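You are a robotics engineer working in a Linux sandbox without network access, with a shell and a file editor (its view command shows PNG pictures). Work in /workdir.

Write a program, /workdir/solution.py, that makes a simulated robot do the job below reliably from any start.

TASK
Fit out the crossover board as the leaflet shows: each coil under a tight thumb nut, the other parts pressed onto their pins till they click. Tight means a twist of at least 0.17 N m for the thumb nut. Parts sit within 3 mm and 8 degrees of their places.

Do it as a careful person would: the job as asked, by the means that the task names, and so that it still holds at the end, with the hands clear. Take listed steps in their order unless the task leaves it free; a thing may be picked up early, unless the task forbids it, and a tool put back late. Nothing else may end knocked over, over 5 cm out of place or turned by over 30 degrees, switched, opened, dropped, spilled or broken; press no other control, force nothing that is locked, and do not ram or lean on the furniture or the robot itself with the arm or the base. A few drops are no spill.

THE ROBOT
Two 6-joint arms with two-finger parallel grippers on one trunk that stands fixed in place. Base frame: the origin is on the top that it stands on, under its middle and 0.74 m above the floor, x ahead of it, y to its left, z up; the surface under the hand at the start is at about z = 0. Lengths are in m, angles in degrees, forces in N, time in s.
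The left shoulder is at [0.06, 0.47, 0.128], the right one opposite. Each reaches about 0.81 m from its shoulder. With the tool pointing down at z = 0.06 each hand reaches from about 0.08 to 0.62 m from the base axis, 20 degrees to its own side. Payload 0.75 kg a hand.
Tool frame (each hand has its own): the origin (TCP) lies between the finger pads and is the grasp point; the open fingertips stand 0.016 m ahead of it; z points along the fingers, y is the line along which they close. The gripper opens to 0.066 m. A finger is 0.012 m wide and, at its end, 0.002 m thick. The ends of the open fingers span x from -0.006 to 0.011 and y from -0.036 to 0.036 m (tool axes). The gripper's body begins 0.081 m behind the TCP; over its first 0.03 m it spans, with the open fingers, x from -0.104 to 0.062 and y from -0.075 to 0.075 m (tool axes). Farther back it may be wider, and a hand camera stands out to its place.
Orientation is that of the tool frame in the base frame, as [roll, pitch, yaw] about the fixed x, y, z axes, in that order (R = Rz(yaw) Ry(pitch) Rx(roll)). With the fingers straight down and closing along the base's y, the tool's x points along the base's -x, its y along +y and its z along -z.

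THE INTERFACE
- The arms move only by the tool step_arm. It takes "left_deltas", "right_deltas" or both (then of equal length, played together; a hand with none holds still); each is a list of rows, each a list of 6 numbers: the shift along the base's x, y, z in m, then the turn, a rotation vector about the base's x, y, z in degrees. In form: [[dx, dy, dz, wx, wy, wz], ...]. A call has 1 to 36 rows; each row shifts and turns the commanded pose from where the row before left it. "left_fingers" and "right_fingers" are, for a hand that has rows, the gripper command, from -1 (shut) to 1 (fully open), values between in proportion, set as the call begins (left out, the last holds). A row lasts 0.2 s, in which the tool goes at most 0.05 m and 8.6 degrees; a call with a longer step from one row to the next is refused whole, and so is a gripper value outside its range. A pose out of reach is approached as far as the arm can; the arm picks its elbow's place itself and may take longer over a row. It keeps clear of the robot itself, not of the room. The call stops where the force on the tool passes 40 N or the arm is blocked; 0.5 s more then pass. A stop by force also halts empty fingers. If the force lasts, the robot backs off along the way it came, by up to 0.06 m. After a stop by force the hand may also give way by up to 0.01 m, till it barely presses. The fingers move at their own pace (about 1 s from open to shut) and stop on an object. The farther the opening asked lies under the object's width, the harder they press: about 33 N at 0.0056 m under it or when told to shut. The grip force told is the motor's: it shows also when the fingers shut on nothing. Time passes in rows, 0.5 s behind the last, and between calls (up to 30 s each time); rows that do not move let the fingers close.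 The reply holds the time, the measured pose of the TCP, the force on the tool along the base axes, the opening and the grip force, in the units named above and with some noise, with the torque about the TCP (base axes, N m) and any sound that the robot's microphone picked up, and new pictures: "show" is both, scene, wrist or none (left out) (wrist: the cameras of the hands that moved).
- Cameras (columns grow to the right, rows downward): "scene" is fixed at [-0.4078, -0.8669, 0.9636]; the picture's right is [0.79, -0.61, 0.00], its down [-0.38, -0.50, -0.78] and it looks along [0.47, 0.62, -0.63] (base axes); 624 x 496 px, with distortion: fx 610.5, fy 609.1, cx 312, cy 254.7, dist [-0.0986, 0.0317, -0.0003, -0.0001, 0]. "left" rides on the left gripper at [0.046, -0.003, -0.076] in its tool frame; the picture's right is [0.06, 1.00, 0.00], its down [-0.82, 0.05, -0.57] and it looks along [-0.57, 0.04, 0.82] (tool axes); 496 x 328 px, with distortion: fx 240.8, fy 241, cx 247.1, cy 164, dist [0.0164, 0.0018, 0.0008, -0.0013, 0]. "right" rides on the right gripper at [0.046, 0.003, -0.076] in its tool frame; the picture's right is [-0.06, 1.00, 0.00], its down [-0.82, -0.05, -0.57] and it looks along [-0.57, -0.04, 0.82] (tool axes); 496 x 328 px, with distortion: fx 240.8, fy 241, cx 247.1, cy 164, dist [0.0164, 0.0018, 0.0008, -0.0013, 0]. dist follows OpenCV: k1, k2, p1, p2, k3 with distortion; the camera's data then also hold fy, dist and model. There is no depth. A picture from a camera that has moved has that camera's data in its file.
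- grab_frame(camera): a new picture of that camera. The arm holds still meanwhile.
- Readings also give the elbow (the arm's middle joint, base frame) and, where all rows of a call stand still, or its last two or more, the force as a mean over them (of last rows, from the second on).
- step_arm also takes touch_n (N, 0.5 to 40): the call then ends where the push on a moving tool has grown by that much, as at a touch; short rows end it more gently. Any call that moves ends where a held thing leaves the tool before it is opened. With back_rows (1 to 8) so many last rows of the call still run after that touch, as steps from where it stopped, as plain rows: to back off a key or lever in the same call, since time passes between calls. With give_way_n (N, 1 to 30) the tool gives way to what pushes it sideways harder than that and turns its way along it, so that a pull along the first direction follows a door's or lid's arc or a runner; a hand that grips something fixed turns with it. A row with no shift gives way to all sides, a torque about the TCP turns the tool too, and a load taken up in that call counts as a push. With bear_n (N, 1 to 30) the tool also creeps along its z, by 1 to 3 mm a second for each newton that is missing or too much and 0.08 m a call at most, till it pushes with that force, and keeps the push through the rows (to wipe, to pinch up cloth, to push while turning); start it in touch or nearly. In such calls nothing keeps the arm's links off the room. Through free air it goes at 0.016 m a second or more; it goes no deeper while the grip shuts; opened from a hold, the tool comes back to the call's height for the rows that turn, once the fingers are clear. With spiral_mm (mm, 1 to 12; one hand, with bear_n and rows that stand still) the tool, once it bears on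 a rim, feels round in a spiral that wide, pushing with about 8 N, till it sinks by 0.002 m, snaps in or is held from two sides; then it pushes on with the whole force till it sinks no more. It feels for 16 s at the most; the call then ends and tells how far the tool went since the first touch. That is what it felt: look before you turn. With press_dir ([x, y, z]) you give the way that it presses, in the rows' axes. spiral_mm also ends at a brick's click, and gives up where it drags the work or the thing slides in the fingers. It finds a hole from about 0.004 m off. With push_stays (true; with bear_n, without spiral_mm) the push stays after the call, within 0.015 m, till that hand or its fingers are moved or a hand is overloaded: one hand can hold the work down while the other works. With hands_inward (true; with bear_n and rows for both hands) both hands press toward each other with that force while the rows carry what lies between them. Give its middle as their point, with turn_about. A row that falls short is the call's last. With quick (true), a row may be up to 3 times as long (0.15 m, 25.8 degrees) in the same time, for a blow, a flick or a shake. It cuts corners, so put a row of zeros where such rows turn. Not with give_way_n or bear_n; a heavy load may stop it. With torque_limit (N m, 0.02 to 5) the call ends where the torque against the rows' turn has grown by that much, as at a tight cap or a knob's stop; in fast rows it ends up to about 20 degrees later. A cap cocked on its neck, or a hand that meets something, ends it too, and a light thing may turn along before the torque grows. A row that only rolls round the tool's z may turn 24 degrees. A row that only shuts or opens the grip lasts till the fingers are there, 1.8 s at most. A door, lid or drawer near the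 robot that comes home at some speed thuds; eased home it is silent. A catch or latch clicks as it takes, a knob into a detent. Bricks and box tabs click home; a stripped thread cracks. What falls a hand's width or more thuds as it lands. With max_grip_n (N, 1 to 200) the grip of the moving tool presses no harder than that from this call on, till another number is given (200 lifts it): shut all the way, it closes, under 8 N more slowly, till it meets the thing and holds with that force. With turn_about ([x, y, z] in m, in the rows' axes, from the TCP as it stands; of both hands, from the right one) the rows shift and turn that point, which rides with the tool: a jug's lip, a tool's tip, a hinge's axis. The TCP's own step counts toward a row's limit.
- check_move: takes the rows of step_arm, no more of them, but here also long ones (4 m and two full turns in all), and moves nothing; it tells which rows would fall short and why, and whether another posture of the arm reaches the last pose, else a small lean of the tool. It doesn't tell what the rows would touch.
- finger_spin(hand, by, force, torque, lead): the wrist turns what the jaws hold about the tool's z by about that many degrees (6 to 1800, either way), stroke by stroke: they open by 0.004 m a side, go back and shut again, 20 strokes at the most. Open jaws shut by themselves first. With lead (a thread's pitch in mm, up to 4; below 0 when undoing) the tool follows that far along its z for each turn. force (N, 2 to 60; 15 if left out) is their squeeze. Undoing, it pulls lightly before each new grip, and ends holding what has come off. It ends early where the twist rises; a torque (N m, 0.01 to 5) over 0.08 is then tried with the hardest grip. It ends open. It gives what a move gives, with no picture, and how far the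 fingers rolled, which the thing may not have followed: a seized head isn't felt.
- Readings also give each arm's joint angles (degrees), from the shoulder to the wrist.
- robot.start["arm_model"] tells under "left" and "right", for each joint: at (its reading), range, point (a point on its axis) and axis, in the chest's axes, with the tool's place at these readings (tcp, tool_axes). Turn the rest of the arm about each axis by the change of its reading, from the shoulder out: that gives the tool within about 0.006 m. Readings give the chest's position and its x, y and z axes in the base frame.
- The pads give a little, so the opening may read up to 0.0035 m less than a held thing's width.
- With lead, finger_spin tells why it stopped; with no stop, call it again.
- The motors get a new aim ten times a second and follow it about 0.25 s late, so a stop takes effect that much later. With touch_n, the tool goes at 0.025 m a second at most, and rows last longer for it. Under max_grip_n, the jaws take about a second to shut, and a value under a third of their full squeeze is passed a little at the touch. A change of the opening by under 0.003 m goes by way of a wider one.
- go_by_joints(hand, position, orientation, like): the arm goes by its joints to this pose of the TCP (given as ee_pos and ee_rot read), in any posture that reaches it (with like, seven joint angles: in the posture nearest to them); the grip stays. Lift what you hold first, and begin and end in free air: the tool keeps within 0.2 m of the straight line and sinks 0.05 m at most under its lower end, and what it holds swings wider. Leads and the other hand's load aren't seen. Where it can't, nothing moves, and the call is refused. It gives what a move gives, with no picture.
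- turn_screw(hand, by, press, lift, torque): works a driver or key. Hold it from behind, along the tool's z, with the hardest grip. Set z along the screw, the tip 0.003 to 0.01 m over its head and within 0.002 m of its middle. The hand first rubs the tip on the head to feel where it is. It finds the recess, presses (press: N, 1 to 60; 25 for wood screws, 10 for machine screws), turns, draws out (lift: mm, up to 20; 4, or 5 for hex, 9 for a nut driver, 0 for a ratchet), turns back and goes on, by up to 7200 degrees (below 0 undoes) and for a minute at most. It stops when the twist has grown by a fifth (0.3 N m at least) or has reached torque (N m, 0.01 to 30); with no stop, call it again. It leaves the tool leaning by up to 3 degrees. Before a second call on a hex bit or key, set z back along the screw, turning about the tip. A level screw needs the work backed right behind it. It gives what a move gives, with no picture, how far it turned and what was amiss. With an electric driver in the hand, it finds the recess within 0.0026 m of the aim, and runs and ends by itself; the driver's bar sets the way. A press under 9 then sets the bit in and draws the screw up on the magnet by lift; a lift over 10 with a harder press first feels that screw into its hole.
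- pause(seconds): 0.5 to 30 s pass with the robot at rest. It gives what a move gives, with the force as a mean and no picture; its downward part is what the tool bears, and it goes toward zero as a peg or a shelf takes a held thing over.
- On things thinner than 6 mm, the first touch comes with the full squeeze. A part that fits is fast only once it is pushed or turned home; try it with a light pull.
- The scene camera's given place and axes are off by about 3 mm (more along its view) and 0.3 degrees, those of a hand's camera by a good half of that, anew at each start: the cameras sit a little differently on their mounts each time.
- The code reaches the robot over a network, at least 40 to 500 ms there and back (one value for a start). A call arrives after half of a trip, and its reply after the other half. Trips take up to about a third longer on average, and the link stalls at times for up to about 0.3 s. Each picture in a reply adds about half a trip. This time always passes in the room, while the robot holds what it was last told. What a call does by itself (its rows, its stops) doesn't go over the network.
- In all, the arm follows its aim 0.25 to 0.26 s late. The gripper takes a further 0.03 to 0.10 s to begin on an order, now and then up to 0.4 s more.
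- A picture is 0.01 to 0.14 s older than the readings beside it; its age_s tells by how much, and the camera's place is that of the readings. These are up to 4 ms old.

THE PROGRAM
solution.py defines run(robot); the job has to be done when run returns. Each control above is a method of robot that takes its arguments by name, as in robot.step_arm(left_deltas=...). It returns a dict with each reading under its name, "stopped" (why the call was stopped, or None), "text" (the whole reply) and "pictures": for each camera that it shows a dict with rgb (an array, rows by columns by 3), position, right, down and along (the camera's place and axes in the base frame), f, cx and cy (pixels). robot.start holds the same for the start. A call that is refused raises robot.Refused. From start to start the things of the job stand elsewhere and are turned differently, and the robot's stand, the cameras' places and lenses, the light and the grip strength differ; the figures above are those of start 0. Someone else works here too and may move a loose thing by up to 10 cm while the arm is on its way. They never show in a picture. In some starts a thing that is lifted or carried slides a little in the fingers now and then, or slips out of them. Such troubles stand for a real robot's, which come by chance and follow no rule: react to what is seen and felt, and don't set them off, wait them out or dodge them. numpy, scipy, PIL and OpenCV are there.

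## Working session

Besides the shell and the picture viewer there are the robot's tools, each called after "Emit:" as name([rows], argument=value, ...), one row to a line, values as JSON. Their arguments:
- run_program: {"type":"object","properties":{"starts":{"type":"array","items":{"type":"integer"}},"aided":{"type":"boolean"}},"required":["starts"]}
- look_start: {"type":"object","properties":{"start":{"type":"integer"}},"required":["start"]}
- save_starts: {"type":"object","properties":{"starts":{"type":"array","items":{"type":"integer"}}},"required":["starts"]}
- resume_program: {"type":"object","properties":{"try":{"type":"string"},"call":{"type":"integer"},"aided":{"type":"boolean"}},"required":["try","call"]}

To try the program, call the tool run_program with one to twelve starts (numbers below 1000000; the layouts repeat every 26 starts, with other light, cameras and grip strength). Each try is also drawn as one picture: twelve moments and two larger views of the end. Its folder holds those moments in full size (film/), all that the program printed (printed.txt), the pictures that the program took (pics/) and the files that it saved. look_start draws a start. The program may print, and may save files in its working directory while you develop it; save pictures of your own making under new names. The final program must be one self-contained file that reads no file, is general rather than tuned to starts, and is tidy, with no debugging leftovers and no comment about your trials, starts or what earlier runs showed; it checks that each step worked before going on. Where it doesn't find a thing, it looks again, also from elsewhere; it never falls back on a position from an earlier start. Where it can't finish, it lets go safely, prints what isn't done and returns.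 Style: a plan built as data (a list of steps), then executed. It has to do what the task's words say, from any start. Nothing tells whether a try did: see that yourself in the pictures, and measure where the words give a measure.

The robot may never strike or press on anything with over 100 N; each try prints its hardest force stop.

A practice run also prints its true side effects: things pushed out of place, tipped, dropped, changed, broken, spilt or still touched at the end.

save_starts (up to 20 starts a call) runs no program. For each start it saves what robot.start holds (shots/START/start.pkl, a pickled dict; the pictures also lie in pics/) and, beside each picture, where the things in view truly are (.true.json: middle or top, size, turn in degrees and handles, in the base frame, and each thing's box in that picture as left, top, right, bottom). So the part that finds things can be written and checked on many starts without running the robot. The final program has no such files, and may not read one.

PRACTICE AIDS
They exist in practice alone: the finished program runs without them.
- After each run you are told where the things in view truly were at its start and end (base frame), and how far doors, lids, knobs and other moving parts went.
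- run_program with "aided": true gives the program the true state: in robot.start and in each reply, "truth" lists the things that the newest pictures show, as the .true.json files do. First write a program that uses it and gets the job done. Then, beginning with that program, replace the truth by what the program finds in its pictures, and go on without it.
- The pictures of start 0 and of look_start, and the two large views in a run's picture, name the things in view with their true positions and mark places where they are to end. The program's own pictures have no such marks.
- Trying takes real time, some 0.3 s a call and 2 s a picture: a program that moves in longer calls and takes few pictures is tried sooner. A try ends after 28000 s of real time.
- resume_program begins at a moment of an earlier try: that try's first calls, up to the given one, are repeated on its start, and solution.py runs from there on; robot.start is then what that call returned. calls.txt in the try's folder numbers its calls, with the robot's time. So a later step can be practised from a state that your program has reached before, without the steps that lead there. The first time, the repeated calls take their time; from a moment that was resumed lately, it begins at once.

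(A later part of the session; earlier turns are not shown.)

View /workdir/v/a.png

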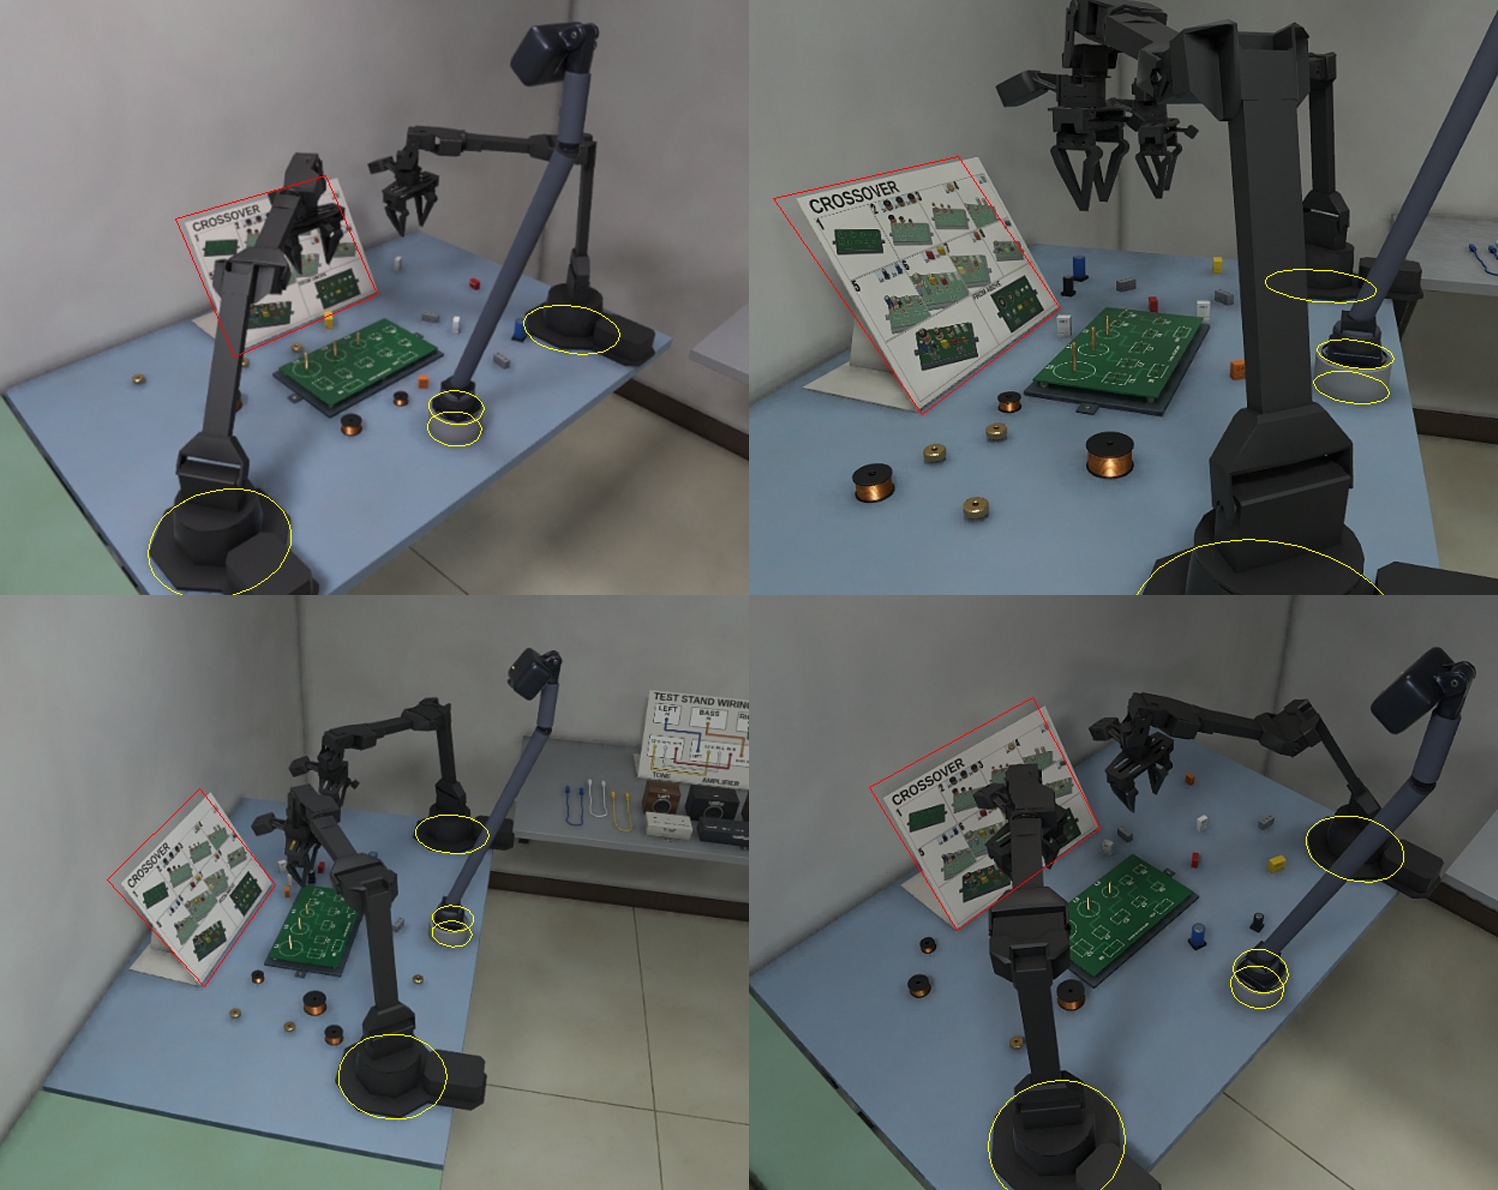

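```bash
cd /workdir && ls -la . src dev && cat src/a_base.py
```

```text
.:
total 64
drwxr-xr-x  9 agent agent  4096 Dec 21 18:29 .
drwxr-xr-x 22 root  root   4096 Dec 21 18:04 ..
drwxr-xr-x  2 agent agent  4096 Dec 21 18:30 dev
drwxr-xr-x  2 agent agent  4096 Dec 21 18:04 pics
drwxr-xr-x 10 agent agent  4096 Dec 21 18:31 runs
drwxr-xr-x 30 agent agent  4096 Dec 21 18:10 shots
-rw-r--r--  1 agent agent 25986 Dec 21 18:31 solution.py
drwxr-xr-x  2 agent agent  4096 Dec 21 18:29 src
drwxr-xr-x  3 agent agent  4096 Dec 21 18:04 start0
drwxr-xr-x  2 agent agent  4096 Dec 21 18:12 v

dev:
total 73808
drwxr-xr-x 2 agent agent     4096 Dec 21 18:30 .
drwxr-xr-x 9 agent agent     4096 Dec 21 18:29 ..
-rw-r--r-- 1 agent agent 37009112 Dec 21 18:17 ba.pkl
-rw-r--r-- 1 agent agent 37000896 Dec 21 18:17 ba2.pkl
-rw-r--r-- 1 agent agent     3161 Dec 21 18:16 board0.py
-rw-r--r-- 1 agent agent     4334 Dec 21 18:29 boards.pkl
-rw-r--r-- 1 agent agent     2352 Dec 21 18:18 errfit.py
-rw-r--r-- 1 agent agent     2953 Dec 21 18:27 fing.pkl
-rw-r--r-- 1 agent agent     2148 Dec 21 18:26 fing.py
-rw-r--r-- 1 agent agent     3422 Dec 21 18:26 fing2.py
-rw-r--r-- 1 agent agent     1018 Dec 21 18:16 geo.py
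-rw-r--r-- 1 agent agent      763 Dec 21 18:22 ik.py
-rw-r--r-- 1 agent agent      541 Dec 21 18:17 kin.py
-rw-r--r-- 1 agent agent     1869 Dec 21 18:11 lay.py
-rw-r--r-- 1 agent agent      659 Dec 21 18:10 mont.py
-rw-r--r-- 1 agent agent  1486934 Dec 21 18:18 mosaic.png
-rw-r--r-- 1 agent agent      457 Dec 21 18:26 nom.pkl
-rw-r--r-- 1 agent agent     1743 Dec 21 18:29 t_board.py
-rw-r--r-- 1 agent agent     3190 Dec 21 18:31 x_common.py
-rw-r--r-- 1 agent agent     1743 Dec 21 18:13 xlib.py

src:
total 36
drwxr-xr-x 2 agent agent 4096 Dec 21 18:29 .
drwxr-xr-x 9 agent agent 4096 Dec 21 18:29 ..
-rw-r--r-- 1 agent agent 9069 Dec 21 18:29 a_base.py
-rw-r--r-- 1 agent agent 4778 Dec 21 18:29 b_board.py
-rw-r--r-- 1 agent agent 6422 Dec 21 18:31 c_arm.py
"""Fits out the crossover board: coils, thumb nuts, then the plug-in parts, in the leaflet's order.

Each arm first calibrates itself on the board's white print. Parts are found by fitting their
shapes to the edges in the hand cameras' pictures, on the table and again in the hand, and are
seated by feel. Poses are 4 x 4 matrices in the base frame, lengths are in m and angles in radians.
"""
from dataclasses import dataclass, field
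from itertools import product

import cv2
import numpy as np
from scipy.optimize import least_squares
from scipy.spatial.transform import Rotation

MM = 0.001
DEG = np.pi / 180
UP = np.array([0.0, 0.0, 1.0])
inv = np.linalg.inv
norm = np.linalg.norm


# ---------------------------------------------------------------- geometry

def pose(position=(0, 0, 0), turn=(0, 0, 0)):
    """The pose with this position and rotation vector."""
    matrix = np.eye(4)
    matrix[:3, :3] = cv2.Rodrigues(np.asarray(turn, float))[0]
    matrix[:3, 3] = position
    return matrix


def standing(x, y, z, yaw):
    return pose((x, y, z), (0, 0, yaw))


def moved(frame, shift=(0, 0, 0), turn=(0, 0, 0)):
    """The frame shifted, and turned about its own origin, in the outer axes."""
    result = pose(turn=turn) @ frame
    result[:3, 3] = frame[:3, 3] + shift
    return result


def raised(frame, height):
    return moved(frame, height * UP)


def difference(goal, frame):
    """The shift and the turn that take the frame to the goal, as six numbers."""
    turn = Rotation.from_matrix(goal[:3, :3] @ frame[:3, :3].T).as_rotvec()
    return np.r_[goal[:3, 3] - frame[:3, 3], turn]


def transform(frame, points):
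    return np.asarray(points) @ frame[:3, :3].T + frame[:3, 3]


def yaw_of(frame):
    return np.arctan2(frame[1, 0], frame[0, 0])


def wrapped(angle, period=2 * np.pi):
    return (angle + period / 2) % period - period / 2


def unit(vectors):
    return vectors / np.maximum(norm(vectors, axis=-1, keepdims=True), 1e-12)


def pointing_down(position, heading, lean=0.0):
    """A tool pose with the fingers down and the camera looking toward the heading.

    A positive lean swings the fingertips toward the heading.
    """
    return pose(position, (0, 0, heading)) @ pose(turn=(0, np.pi - lean, 0))


def heading_of(tool):
    return np.arctan2(-tool[0, 1], tool[1, 1])


def fit_pose(residuals, start, spread, scale, rounds=3):
    """Robust Gauss-Newton on a small parameter vector whose prior is zero, with this spread.

    Returns the parameters and their covariance.
    """
    values = np.array(start, float)
    for _ in range(rounds):
        errors = residuals(values)
        slopes = np.stack([(residuals(values + step) - errors) / 1e-5 for step in np.eye(len(values)) * 1e-5], 1)
        weights = 1 / (1 + (errors / scale) ** 2)
        information = slopes.T @ (slopes * weights[:, None]) + np.diag(1 / spread ** 2)
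        values -= np.linalg.solve(information, slopes.T @ (weights * errors) + values / spread ** 2)
    return values, inv(information)


# ---------------------------------------------------------------- pictures

# One finger in the tool frame (mm), its y counted from the pad: three straight edges, and two
# convex pieces that cover its outline.
FINGER_EDGES = np.array([[(8.78, 0.29, 17.88), (15.84, 18.84, -20.0)],
                         [(8.78, 0.29, 17.88), (-0.98, -0.18, 16.65)],
                         [(-0.98, -0.18, 16.65), (-17.99, 4.57, -30.0)]]) * MM
FINGER_PIECES = [np.array(piece) * MM for piece in (
    [(8.8, 0.3, 17.9), (-1, -0.2, 16.6), (-33, 8.6, -71), (21.2, 33, -49), (21, 3.8, -39), (-20, 30, -71)],
    [(28.3, 3.5, -46), (28.3, 24, -45.5), (27, 34, -50), (-33, 8.6, -71), (-30, 45, -71), (28, 45, -71),
     (21, 4, -60)])]


def on_finger(points, side, opening):
    return (points + (0, opening / 2, 0)) * (1, side, 1)


class View:
    """A picture with its lens and the best known pose of its camera."""

    def __init__(self, picture):
        self.rgb = np.asarray(picture["rgb"], np.float32)
        self.smooth = cv2.GaussianBlur(self.rgb, (0, 0), 0.7)
        self.lens = np.array([[picture["f"], 0, picture["cx"]], [0, picture["fy"], picture["cy"]], [0, 0, 1.0]])
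        self.distortion = np.array(picture["dist"], float)
        axes = np.array([picture["right"], picture["down"], picture["along"]]).T
        self.told = pose(picture["position"], Rotation.from_matrix(axes).as_rotvec())
        self.camera = self.told
        self.free = np.ones(self.rgb.shape[:2], np.uint8)
        self.tool = None
        self.opening = None

    def project(self, points, camera=None):
        """Pixels of the points; those outside the lens's field land far outside the picture."""
        camera = self.camera if camera is None else camera
        local = (np.asarray(points) - camera[:3, 3]) @ camera[:3, :3]
        depth = np.maximum(local[..., 2], 1e-3)
        x, y = local[..., 0] / depth, local[..., 1] / depth
        k1, k2, p1, p2, k3 = self.distortion
        r = np.minimum(x * x + y * y, 2.0)
        gain = 1 + r * (k1 + r * (k2 + r * k3))
        u = x * gain + 2 * p1 * np.clip(x * y, -1, 1) + p2 * (r + 2 * np.minimum(x * x, 2))
        v = y * gain + 2 * p2 * np.clip(x * y, -1, 1) + p1 * (r + 2 * np.minimum(y * y, 2))
        return np.stack([u, v], -1) * self.lens.diagonal()[:2] + self.lens[:2, 2]

    def on_plane(self, pixels, height):
        """Where the rays through these pixels meet the level plane at this height."""
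        flat = cv2.undistortPoints(np.reshape(pixels, (-1, 1, 2)).astype(float), self.lens, self.distortion)[:, 0]
        rays = np.c_[flat, np.ones(len(flat))] @ self.camera[:3, :3].T
        return self.camera[:3, 3] + rays * ((height - self.camera[2, 3]) / np.minimum(rays[:, 2:], -1e-3))

    def sample(self, image, pixels):
        """The image's values at the pixels, zero outside it."""
        flat = np.clip(np.reshape(pixels, (-1, 2)), -9, 9999).astype(np.float32)
        padded = np.zeros((-(-max(len(flat), 1) // 512) * 512, 2), np.float32)
        padded[:len(flat)] = flat
        values = cv2.remap(image, padded.reshape(-1, 512, 2), None, cv2.INTER_LINEAR)
        return values.reshape(len(padded), -1)[:len(flat)].reshape(np.shape(pixels)[:-1] + image.shape[2:])

    def sees(self, pixels):
        return self.sample(self.free, pixels) > 0

    def normals(self, points, tangents, camera=None):
        """Pixels of points on an edge, and the edge's unit normals in the picture."""
        pixels = self.project(points, camera)
        along = unit(self.project(points + 1e-4 * tangents, camera) - pixels)
        return pixels, np.stack([along[..., 1], -along[..., 0]], -1)

    def mask_fingers(self, mount):
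        self.free[:] = 1
        for side, piece in product((-1, 1), FINGER_PIECES):
            pixels = self.project(on_finger(piece, side, self.opening), mount)
            cv2.fillConvexPoly(self.free, cv2.convexHull(np.round(pixels).astype(np.int32)), 0)
        self.free = cv2.erode(self.free, np.ones((7, 7), np.uint8), borderValue=0)


def peaks(strength, offsets):
    """For each row of strengths: the offset of its highest peak, the peak's index, and whether it is one."""
    rows = np.arange(len(strength))
    best = np.clip(strength.argmax(1), 1, len(offsets) - 2)
    before, at, after = strength[rows, best - 1], strength[rows, best], strength[rows, best + 1]
    fraction = 0.5 * (before - after) / np.minimum(before - 2 * at + after, -1e-6)
    return offsets[best] + np.clip(fraction, -1, 1) * (offsets[1] - offsets[0]), best, (at >= before) & (at >= after)


def find_mount(views, told_mount):
    """The camera's true pose on the gripper, from the open fingers' edges in several pictures."""
    view = views[0]
    grey = np.mean([v.smooth.mean(2) for v in views], 0).astype(np.float32)
    points, tangents = [], []
    for side, ((start, end), count, low, high, outward) in product((-1, 1), zip(
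            FINGER_EDGES, (14, 5, 16), (0.08, 0.25, 0.08), (0.7, 0.75, 0.9), (1, -1, -1))):
        points.append(on_finger(start + np.linspace(low, high, count)[:, None] * (end - start), side, view.opening))
        tangents.append(np.tile(unit(end - start) * (1, side, 1) * outward * side, (count, 1)))
    points, tangents = np.vstack(points), np.vstack(tangents)
    change = np.zeros(6)
    for reach in (22, 14, 8, 4, 2):
        pixels, normals = view.normals(points, tangents, moved(told_mount, change[:3], change[3:]))
        offsets = np.arange(-reach, reach + 0.1, 0.25)
        line = pixels[:, None] + offsets[:, None] * normals[:, None]
        outside, inside = (view.sample(grey, line + d * normals[:, None]) for d in (0.75, -0.75))
        offset, _, good = peaks((outside - inside) * (inside > 0), offsets)
        found = pixels + offset[:, None] * normals
        change, _ = fit_pose(
            lambda c: ((view.project(points, moved(told_mount, c[:3], c[3:])) - found) * normals).sum(1)[good],
            change, np.array([5 * MM] * 3 + [0.3 * DEG] * 3), reach / 5)
    return moved(told_mount, change[:3], change[3:])
```

```bash
cd /workdir && cat src/b_board.py && cat src/c_arm.py
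```

```text
# ---------------------------------------------------------------- the board

BOARD_SIZE = np.array([0.300, 0.170])
BOARD_TOP = 0.022
# The white outlines, in mm from the board's middle: x, y and a radius or a length and a width.
PRINT = {"L1": (-108, 42, 28.1), "L2": (-32, 42, 22.05), "L3": (32, 42, 17.05),
         "R1": (80, 42, 25.2, 16.15), "R2": (124, 42, 25.2, 16.15),
         "C1": (-115, -20, 31.25, 31.15), "C2": (-62, -20, 25.15, 25.15), "C3": (-5, -20, 37.1, 21.15),
         "C4": (52, -20, 29.15, 17.15), "F1": (110, -20, 23.2, 16.15),
         "IN": (-75, -66, 41.15, 19.3), "OUT": (75, -66, 41.15, 19.3)}


def print_lines(step=2.0):
    """Points along the white outlines and their tangents, in the board's frame."""
    points, tangents = [], []
    for x, y, *size in PRINT.values():
        if len(size) == 1:
            angles = np.arange(0, 2 * np.pi, step / size[0])
            points.append((x, y) + size[0] * np.c_[np.cos(angles), np.sin(angles)])
            tangents.append(np.c_[-np.sin(angles), np.cos(angles)])
            continue
        for across in np.array([(1, 0), (0, 1), (-1, 0), (0, -1)]):
            along = across[::-1]
            half = abs(along @ size) / 2 - 2
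            run = np.linspace(-half, half, int(2 * half / step) + 1)
            points.append((x, y) + across * size / 2 + run[:, None] * along)
            tangents.append(np.tile(along, (len(run), 1)))
    return np.pad(np.vstack(points) * MM, ((0, 0), (0, 1))), np.pad(np.vstack(tangents), ((0, 0), (0, 1)))


PRINT_POINTS, PRINT_TANGENTS = print_lines()


def search_board(view, guess, reach, yaws, cell):
    """The board's pose within a reach and some yaws of the guess, by its green face and its white print."""
    red, green, blue = np.moveaxis(view.smooth, 2, 0)
    is_green = np.clip(((green - np.maximum(red, blue)) / (green + 10) - 0.08) * 12, -1, 1) * view.free
    lines = np.minimum(cv2.morphologyEx(view.smooth.min(2), cv2.MORPH_TOPHAT, np.ones((7, 7), np.uint8)), 40) / 40
    lines = (lines - cv2.GaussianBlur(lines, (0, 0), 4)) * view.free
    margin, steps = round(0.016 / cell), round(reach / cell)
    half = np.round(BOARD_SIZE / 2 / cell).astype(int) + margin
    face = -np.ones(2 * half[::-1] + 1, np.float32)
    face[margin:-margin, margin:-margin] = 1
    drawn = np.zeros_like(face)
    spots = np.round(PRINT_POINTS[:, :2] / cell).astype(int) + half
    drawn[spots[:, 1], spots[:, 0]] = 1
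    drawn = cv2.GaussianBlur(drawn, (0, 0), 1.0)
    xs, ys = (np.arange(-n - steps, n + steps + 1) * cell for n in half)
    grid = np.stack([*np.meshgrid(xs, ys), np.zeros((len(ys), len(xs)))], -1)
    best = (-np.inf, None)
    for yaw in yaws:
        frame = guess @ standing(0, 0, 0, yaw)
        pixels = view.project(transform(frame, grid))
        score = (cv2.matchTemplate(view.sample(is_green, pixels), face / face.size, cv2.TM_CCORR)
                 + cv2.matchTemplate(view.sample(lines, pixels), drawn / drawn.sum(), cv2.TM_CCORR))
        _, top, _, (column, row) = cv2.minMaxLoc(score)
        if top > best[0]:
            best = (top, frame @ pose(((column - steps) * cell, (row - steps) * cell, 0)))
    return best[1]


def fit_print(view, board, spread, hidden=None, reaches=(5, 4, 3, 2, 1.5)):
    """The camera's pose that lays the board's print on the picture's white lines.

    Returns that pose, how many points of the print agree with it, and its covariance.
    """
    points = transform(board, PRINT_POINTS)
    tangents = PRINT_TANGENTS @ board[:3, :3].T
    shown = view.sees(view.project(points)) if hidden is None else view.sees(view.project(points)) & ~hidden(points)
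    points, tangents = points[shown], tangents[shown]
    white = np.ascontiguousarray(view.smooth.min(2))
    change, agreeing, covariance = np.zeros(6), 0, np.diag(spread ** 2)
    for reach in reaches if len(points) else ():
        pixels, normals = view.normals(points, tangents, moved(view.camera, change[:3], change[3:]))
        offsets = np.arange(-reach, reach + 0.1, 0.5)
        line = pixels[:, None] + offsets[:, None] * normals[:, None]
        left, middle, right = (view.sample(white, line + d * normals[:, None]) for d in (-3, 0, 3))
        offset, best, good = peaks((2 * middle - left - right) * (np.minimum(left, right) > 0), offsets)
        good &= (middle - np.maximum(left, right))[np.arange(len(best)), best] > 15
        found = pixels + offset[:, None] * normals

        def errors(c):
            return ((view.project(points, moved(view.camera, c[:3], c[3:])) - found) * normals).sum(1)[good]

        change, covariance = fit_pose(errors, change, spread, reach / 4)
        agreeing = int((abs(errors(change)) < 0.5).sum())
    return moved(view.camera, change[:3], change[3:]), agreeing, covariance


# ---------------------------------------------------------------- the arms

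FULL_OPENING = 0.066
STILL = [0.0] * 6
TOOL_AXES = np.array([[0, 0, 1, 0], [0, 1, 0, 0], [-1, 0, 0, 0], [0, 0, 0, 1.0]])


class Arm:
    """One arm: its kinematics, the errors of its readings, and its motions between true poses.

    Its angles are the waist's azimuth, the dips of the upper arm and of the forearm against it,
    and the wrist's roll, pitch and roll.
    """

    def __init__(self, robot, side):
        self.robot, self.side, self.reply = robot, side, robot.start
        model = robot.start["arm_model"][side]
        points = np.array(model["point"])
        self.shoulder = points[1] + robot.start["chest position"]
        self.upper, self.fore = norm(points[3] - points[1]), norm(points[5] - points[3])
        self.hand = norm(model["tcp"] - points[5])
        self.ranges = np.array(model["range"])[[0, 1, 3, 4, 5, 6]] * DEG
        self.zeros = np.array([0, *(np.array(model["at"])[[1, 3]] * DEG - self.angles(self.reading())[1:3]), 0, 0, 0])
        self.offsets = np.zeros(6)
        self.told_mount = self.mount = inv(self.reading()) @ View(robot.start["pictures"][side]).told
        self.drift = np.zeros(6)

    # Kinematics.

    def forward(self, angles):
        frame = pose(self.shoulder, (0, 0, angles[0])) @ pose(turn=(0, angles[1], 0))
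        frame = frame @ pose((self.upper, 0, 0), (0, angles[2], 0)) @ pose((self.fore, 0, 0), (angles[3], 0, 0))
        return frame @ pose(turn=(0, angles[4], 0)) @ pose((self.hand, 0, 0), (angles[5], 0, 0)) @ TOOL_AXES

    def wrist(self, tool):
        return tool[:3, 3] - self.hand * tool[:3, 2] - self.shoulder

    def angles(self, tool):
        x, y, z = self.wrist(tool)
        span = min(norm((x, y, z)), self.upper + self.fore - 1e-6)
        bend = np.arccos((span ** 2 - self.upper ** 2 - self.fore ** 2) / (2 * self.upper * self.fore))
        dip = -np.arctan2(z, np.hypot(x, y)) - np.arcsin(self.fore * np.sin(bend) / span)
        azimuth = np.arctan2(y, x)
        rest = (pose(turn=(0, 0, azimuth)) @ pose(turn=(0, dip + bend, 0))).T @ tool @ TOOL_AXES.T
        return np.array([azimuth, dip, bend, np.arctan2(rest[1, 0], -rest[2, 0]),
                         np.arccos(np.clip(rest[0, 0], -1, 1)), np.arctan2(rest[0, 1], rest[0, 2])])

    def slack(self, tool):
        """How far the pose is within reach, in m; a degree to a joint's end counts as a mm."""
        angles = self.angles(tool) - self.offsets + self.zeros
        joints = min((angles - self.ranges[:, 0]).min(), (self.ranges[:, 1] - angles).min()) / DEG - 3
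        return min(joints * MM, self.upper + self.fore - 3 * MM - norm(self.wrist(tool)))

    def reading(self):
        turn = Rotation.from_euler("xyz", self.reply[self.side + "_ee_rot"], degrees=True).as_rotvec()
        return pose(self.reply[self.side + "_ee_pos"], turn)

    def corrected(self, reading):
        return self.forward(self.angles(reading) + self.offsets)

    def tool(self):
        """The tool's true pose."""
        return self.corrected(self.reading())

    def opening(self):
        return self.reply[self.side + "_grip_width"]

    # Calls.

    def step(self, rows, opening=None, **options):
        """Plays rows of shifts and turns; with an opening, the fingers go there."""
        rows = [[*map(float, row[:3]), *map(float, np.degrees(row[3:]))] for row in rows]
        if opening is not None:
            options[self.side + "_fingers"] = float(np.clip(2 * opening / FULL_OPENING - 1, -1, 1))
        self.reply = self.robot.step_arm(**{self.side + "_deltas": rows}, **options)
        return self.reply

    def rows_through(self, path, pace):
        """Rows from the present pose through true poses, none longer than the pace or 8 degrees."""
        rows, last = [], self.reading()
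        for tool in path:
            goal = self.forward(self.angles(tool) - self.offsets)
            change = difference(goal, last)
            count = int(max(norm(change[:3]) / pace, norm(change[3:]) / (8 * DEG))) + 1
            rows += [change / count] * count
            last = goal
        return rows

    def follow(self, path, pace=0.04, **options):
        """Moves through true poses. Returns False if something stopped it."""
        rows = self.rows_through(path, pace) + [STILL]
        for first in range(0, len(rows), 36):
            if self.step(rows[first:first + 36], **options)["stopped"]:
                return False
        return True

    def settle(self, goal, within=1.5 * MM, tries=3):
        """Works off what the joints' friction has left between the tool and a goal close by."""
        for _ in range(tries):
            error = difference(goal, self.tool())
            if norm(error[:2]) < within and abs(error[2]) < 1.5 * within and norm(error[3:]) < 1.2 * DEG:
                return
            self.follow([goal], pace=0.01)

    def look(self):
        """A picture from the hand, with the camera's pose as well as it is known."""
        view = View(self.robot.grab_frame(camera=self.side)["pictures"][self.side])
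        view.opening = self.opening()
        self.place_view(view)
        return view

    def place_view(self, view):
        view.tool = self.corrected(view.told @ inv(self.told_mount))
        view.camera = view.tool @ self.mount
        view.mask_fingers(self.mount)


def calibrate(arms, sightings, board):
    """Fits the arms' joint offsets and the board's pose to the cameras' poses as seen from the board."""
    spread = np.array([0.7, 0.7, 0.7, 3, 2, 5] * len(arms)) * DEG
    read = [arm.angles(view.told @ inv(arm.told_mount)) for arm, view, _ in sightings]

    def errors(values):
        frame = standing(*values[:2], BOARD_TOP, values[2])
        offsets = dict(zip(arms, values[3:].reshape(-1, 6)))
        misses = [difference(frame @ seen, arm.forward(angles + offsets[arm]) @ arm.mount)
                  for (arm, _, seen), angles in zip(sightings, read)]
        return np.r_[np.ravel(np.array(misses) / ([0.6 * MM] * 3 + [0.15 * DEG] * 3)), values[3:] / spread]

    start = np.r_[board[:2, 3], yaw_of(board), np.ravel([arm.offsets for arm in arms])]
    fit = least_squares(errors, start, loss="soft_l1", f_scale=2.0, x_scale=0.01)
    for arm, offsets in zip(arms, fit.x[3:].reshape(-1, 6)):
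        arm.offsets = offsets
    return standing(*fit.x[:2], BOARD_TOP, fit.x[2]), np.median(abs(fit.fun))
```

```bash
cd /workdir && cat dev/x_common.py && cat dev/mont.py dev/lay.py && ls runs && ls shots | head -40
```

```text
import sys,pickle
np.set_printoptions(suppress=True,linewidth=170,precision=2)
LOG=[]
def extra(r): return [l for l in r['text'].split('\n') if not l.startswith(('left_','right_','chest','clock','left joints','right joints'))]
def say(a,tag):
    r=a.reply; t=a.tool()
    print(tag,r['clock'],(t[:3,3]*1000).round(1),'tilt',(np.degrees(t[:2,2])).round(1),'hd',round(heading_of(t)/DEG,1),'F',r.get(a.side+'_mean force',r[a.side+'_contact_force']),'w',a.opening(),r[a.side+'_grip_force'],r['stopped'] or '',extra(r) or '',flush=True)
def snap(a,tag,**kw):
    v=a.look(); LOG.append(dict(tag=tag,side=a.side,r=a.reply,rgb=v.rgb.astype(np.uint8),told=v.told,opening=v.opening,camera=v.camera,tool=v.tool,mount=a.mount,**kw)); return v
def travel(a,goal,z=0.11,**kw):
    t=a.tool(); s=t.copy(); s[2,3]=max(z,t[2,3]); g=goal.copy(); g[2,3]=max(z,goal[2,3])
    q0,q1=a.angles(s),a.angles(g); path=[s]
    for f in np.linspace(0,1,9)[1:]:
        T=a.forward(q0+f*(q1-q0)); T[:3,3]=s[:3,3]+f*(g[:3,3]-s[:3,3]); path.append(T)
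    return a.follow(path+[goal],**kw)
def park(a): travel(a,pointing_down((0.28,a.shoulder[1]*0.85,0.16),0))
def in_reach(a,T):
    while a.slack(T)<0.01 and norm(a.wrist(T))>0.4: T=moved(T,-0.01*unit(a.wrist(T)*[1,1,0]))
    return T
def xcal(robot):
    arms=[Arm(robot,h) for h in ('left','right')]
    v=View(robot.start['pictures']['scene'])
    B=search_board(v,standing(0.3,0,BOARD_TOP,-90*DEG),0.2,np.arange(-30,31,3)*DEG,0.003)
    S=[]
    for a,o,s in ((arms[0],arms[1],1),(arms[1],arms[0],-1)):
        park(o); views=[]
        for x,y,z,h,l in ((0.0,0.06,0.14,0,-10),(-0.02,0.12,0.13,-70,0),(0.01,0.0,0.10,-90,0),(-0.03,0.05,0.10,50,0)):
            travel(a,in_reach(a,pointing_down((B[0,3]+x,B[1,3]+s*y,z),h*s*DEG,l*DEG))); views.append(snap(a,'cal'))
        a.mount=find_mount(views,a.told_mount)
        for w in views:
            a.place_view(w)
            b=search_board(w,B,0.04,np.arange(-12,12.1,1.5)*DEG,0.0015)
            c,n,cov=fit_print(w,b,np.array([0.02]*3+[0.1]*3),reaches=(7,6,5,4,3,2,1.5))
            print(a.side,'cal',n,np.sqrt(cov.diagonal())*1000)
            if n>80: S.append((a,w,inv(b)@c))
    B,res=calibrate(arms,S,B); print('board',B[:3,3],yaw_of(B)/DEG,res,[a.offsets/DEG for a in arms],[(a.mount-a.told_mount)[:3,3]*1000 for a in arms])
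    return arms,B
def best_heading(a,p,hs): return max(hs,key=lambda h:-abs(a.angles(pointing_down(p,h))[5]))
def xpick(a,t,hd,depth,px=0.003):
    c=np.array(t['centre']); top=t['size'][2]
    G=pointing_down((c[0],c[1],top-depth+0.017),hd)@pose((-px,0,0))
    travel(a,raised(G,0.04),opening=min(0.066,t['size'][1]+0.025)); a.settle(raised(G,0.04)); snap(a,'pre '+t['name'],t=t)
    a.follow([G],pace=0.015); a.settle(G); say(a,'at'); snap(a,'at '+t['name'],t=t)
    a.step([STILL],opening=0); say(a,'shut')
    held=inv(a.tool())@standing(c[0],c[1],0,hd+90*DEG); held[1,3]=0
    snap(a,'shut '+t['name'],held=held)
    a.follow([raised(a.tool(),0.06)],pace=0.02); say(a,'lift'); snap(a,'lift '+t['name'],held=held)
    return G,pose((px,0,top-depth+0.017))@inv(pointing_down((0,0,0),0))
def finish(so): pickle.dump(LOG,open('log.pkl','wb')); sys.stdout.close(); sys.stdout=so
import cv2, numpy as np, sys
def montage(ims, cols, scale=1.0, labels=None):
    out=[]
    h=max(i.shape[0] for i in ims); w=max(i.shape[1] for i in ims)
    for k,i in enumerate(ims):
        c=np.zeros((h,w,3),np.uint8); c[:i.shape[0],:i.shape[1]]=i
        if scale!=1: c=cv2.resize(c,None,fx=scale,fy=scale,interpolation=cv2.INTER_AREA if scale<1 else cv2.INTER_CUBIC)
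        if labels is not None: cv2.putText(c,str(labels[k]),(4,16),cv2.FONT_HERSHEY_SIMPLEX,0.5,(0,255,255),1,cv2.LINE_AA)
        out.append(c)
    while len(out)%cols: out.append(np.zeros_like(out[0]))
    return np.vstack([np.hstack(out[i:i+cols]) for i in range(0,len(out),cols)])
import json,pickle,numpy as np,cv2
def things_of(s):
    things={}
    for c in ['scene','left','right']:
        for t in json.load(open(f'/workdir/shots/{s}/pics/000_{c}.true.json'))['things']:
            key=(t['name'],tuple(t['centre']))
            if key not in things: things[key]=t
    return list(things.values())
if __name__=='__main__':
    im=np.full((900,1300,3),255,np.uint8)
    def P(x,y): return (int(650-y*1000),int(800-x*1000))
    for g in np.arange(-0.6,0.61,0.1): cv2.line(im,P(-0.1,g),P(0.8,g),(220,220,220),1)
    for g in np.arange(0,0.81,0.1): cv2.line(im,P(g,-0.65),P(g,0.65),(220,220,220),1)
    col={'coil':(0,0,0),'nut':(0,160,200)}
    names=set()
    for s in range(26):
        T=things_of(s)
        dmin=9
        for t in T:
            names.add((t['name'],tuple(t['size']),t['tilt']))
            x,y,z=t['centre']
            if t['name']=='leaflet':
                a=np.radians(t['yaw']); R=np.array([[np.cos(a),-np.sin(a)],[np.sin(a),np.cos(a)]])
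                pts=[P(*(np.array([x,y])+R@(np.array(t['size'][:2])/2*k))) for k in [(1,1),(1,-1),(-1,-1),(-1,1)]]
                cv2.polylines(im,[np.array(pts)],True,(200,100,200),1); L=t; continue
            c=(0,0,0) if 'coil' in t['name'] else (0,160,220) if 'nut' in t['name'] else (255,0,0)
            cv2.circle(im,P(x,y),int(t['size'][0]*500),c,1)
            cv2.putText(im,str(s),P(x-0.004,y+0.006),0,0.3,c)
        gaps=[]
        for i,t in enumerate(T):
            for u in T[:i]:
                if 'leaflet' in (t['name'],u['name']): continue
                gaps.append((round(np.hypot(*(np.array(t['centre'][:2])-u['centre'][:2])),3),t['name'],u['name']))
        print(s,L['centre'],L['yaw'],sorted(gaps)[:2])
    for sh in (0.47,-0.47): cv2.circle(im,P(0.06,sh),100,(0,0,255),2)
    cv2.imwrite('/workdir/v/a.png',im)
    for n in sorted(names): print(n)
002_start1
004_start0
005_start0
005_start26
006_start0
007_start2
008_start2
009_start2
0
1
10
11
12
13
14
15
16
17
18
19
2
20
21
22
23
24
25
26
27
3
4
5
6
7
8
9
```

View /workdir/start0/pics/000_scene.png

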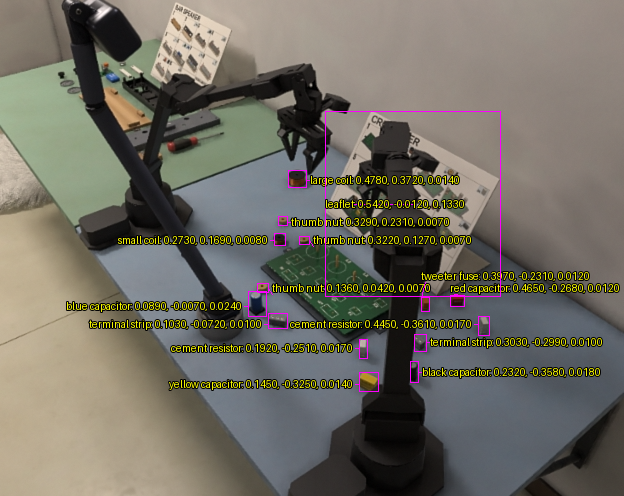

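```bash
cd /workdir && python3 dev/lay.py | tail -22 && cat shots/2/pics/000_scene.true.json | head -c 1500; ls runs/009_start2
```

```text
17 [0.62, -0.012, 0.133] -88.0 [(np.float64(0.065), 'black capacitor', 'thumb nut'), (np.float64(0.07), 'red capacitor', 'blue capacitor')]
18 [0.57, -0.035, 0.133] -90.0 [(np.float64(0.063), 'thumb nut', 'small coil'), (np.float64(0.067), 'tweeter fuse', 'yellow capacitor')]
19 [0.568, -0.008, 0.133] -91.0 [(np.float64(0.072), 'terminal strip', 'blue capacitor'), (np.float64(0.083), 'terminal strip', 'tweeter fuse')]
20 [0.63, 0.04, 0.133] -90.0 [(np.float64(0.052), 'terminal strip', 'red capacitor'), (np.float64(0.069), 'cement resistor', 'tweeter fuse')]
21 [0.606, 0.032, 0.133] -92.0 [(np.float64(0.075), 'thumb nut', 'small coil'), (np.float64(0.077), 'thumb nut', 'thumb nut')]
22 [0.608, 0.032, 0.133] -86.0 [(np.float64(0.085), 'terminal strip', 'black capacitor'), (np.float64(0.09), 'terminal strip', 'red capacitor')]
23 [0.608, 0.032, 0.133] -86.0 [(np.float64(0.067), 'cement resistor', 'thumb nut'), (np.float64(0.087), 'terminal strip', 'yellow capacitor')]
24 [0.612, -0.104, 0.133] -93.0 [(np.float64(0.042), 'cement resistor', 'tweeter fuse'), (np.float64(0.087), 'yellow capacitor', 'black capacitor')]
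25 [0.569, 0.055, 0.133] -89.0 [(np.float64(0.041), 'cement resistor', 'red capacitor'), (np.float64(0.053), 'cement resistor', 'red capacitor')]
('black capacitor', (0.022, 0.022, 0.036), 0)
('blue capacitor', (0.028, 0.028, 0.048), 0)
('cement resistor', (0.022, 0.013, 0.034), 0)
('cross screwdriver', (0.204, 0.034, 0.031), 0)
('large coil', (0.052, 0.052, 0.028), 0)
('leaflet', (0.42, 0.193, 0.265), 0)
('medium coil', (0.04, 0.04, 0.022), 0)
('red capacitor', (0.026, 0.014, 0.023), 0)
('small coil', (0.03, 0.03, 0.016), 0)
('terminal strip', (0.038, 0.016, 0.02), 0)
('thumb nut', (0.025, 0.025, 0.013), 0)
('tweeter fuse', (0.02, 0.013, 0.024), 0)
('yellow capacitor', (0.034, 0.018, 0.028), 0)
{"time_s": 0.0, "things": [{"name": "large coil", "centre": [0.464, 0.031, 0.014], "size": [0.052, 0.052, 0.028], "yaw": 85.0, "tilt": 0, "foot_top_z": [0.0, 0.028], "box": [325, 205, 343, 227]}, {"name": "medium coil", "centre": [0.429, 0.286, 0.011], "size": [0.04, 0.04, 0.022], "yaw": -11.0, "tilt": 0, "foot_top_z": [0.0, 0.022], "box": [268, 159, 282, 174]}, {"name": "small coil", "centre": [0.225, 0.309, 0.008], "size": [0.03, 0.03, 0.016], "yaw": 136.0, "tilt": 0, "foot_top_z": [0.0, 0.016], "box": [197, 179, 209, 191]}, {"name": "thumb nut", "centre": [0.444, 0.446, 0.007], "size": [0.025, 0.025, 0.013], "yaw": 132.0, "tilt": 0, "foot_top_z": [0.0, 0.013], "box": [251, 132, 259, 139]}, {"name": "thumb nut", "centre": [0.361, 0.23, 0.007], "size": [0.025, 0.025, 0.013], "yaw": -90.0, "tilt": 0, "foot_top_z": [0.0, 0.013], "box": [257, 182, 266, 189]}, {"name": "thumb nut", "centre": [0.453, 0.126, 0.007], "size": [0.025, 0.025, 0.013], "yaw": 62.0, "tilt": 0, "foot_top_z": [0.0, 0.013]}, {"name": "blue capacitor", "centre": [0.505, -0.381, 0.024], "size": [0.028, 0.028, 0.048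], "yaw": -35.0, "tilt": 0, "foot_top_z": [0.0, 0.048], "box": [438, 309, 454, 333]}, {"name": "black capacitor", "centre": [0.42, -0.25, 0.018], "size": [0.022, 0.022, 0.036], "yaw": 55.0, "tilt": 0, "foot_top_z": [0.0, 0.036], "box": [373, 288, 384, 305]}, {"name": "yellow capacitor", "centre": [0.347, -0.28, 0.014], "size": [0.034, 0.018, 0.028], "yaw": -61.0, "tilt": 0, "foot_top_z": [0.0, 0.028calls.txt
film
film.png
log.pkl
out.txt
pics
printed.txt
solution.py
```

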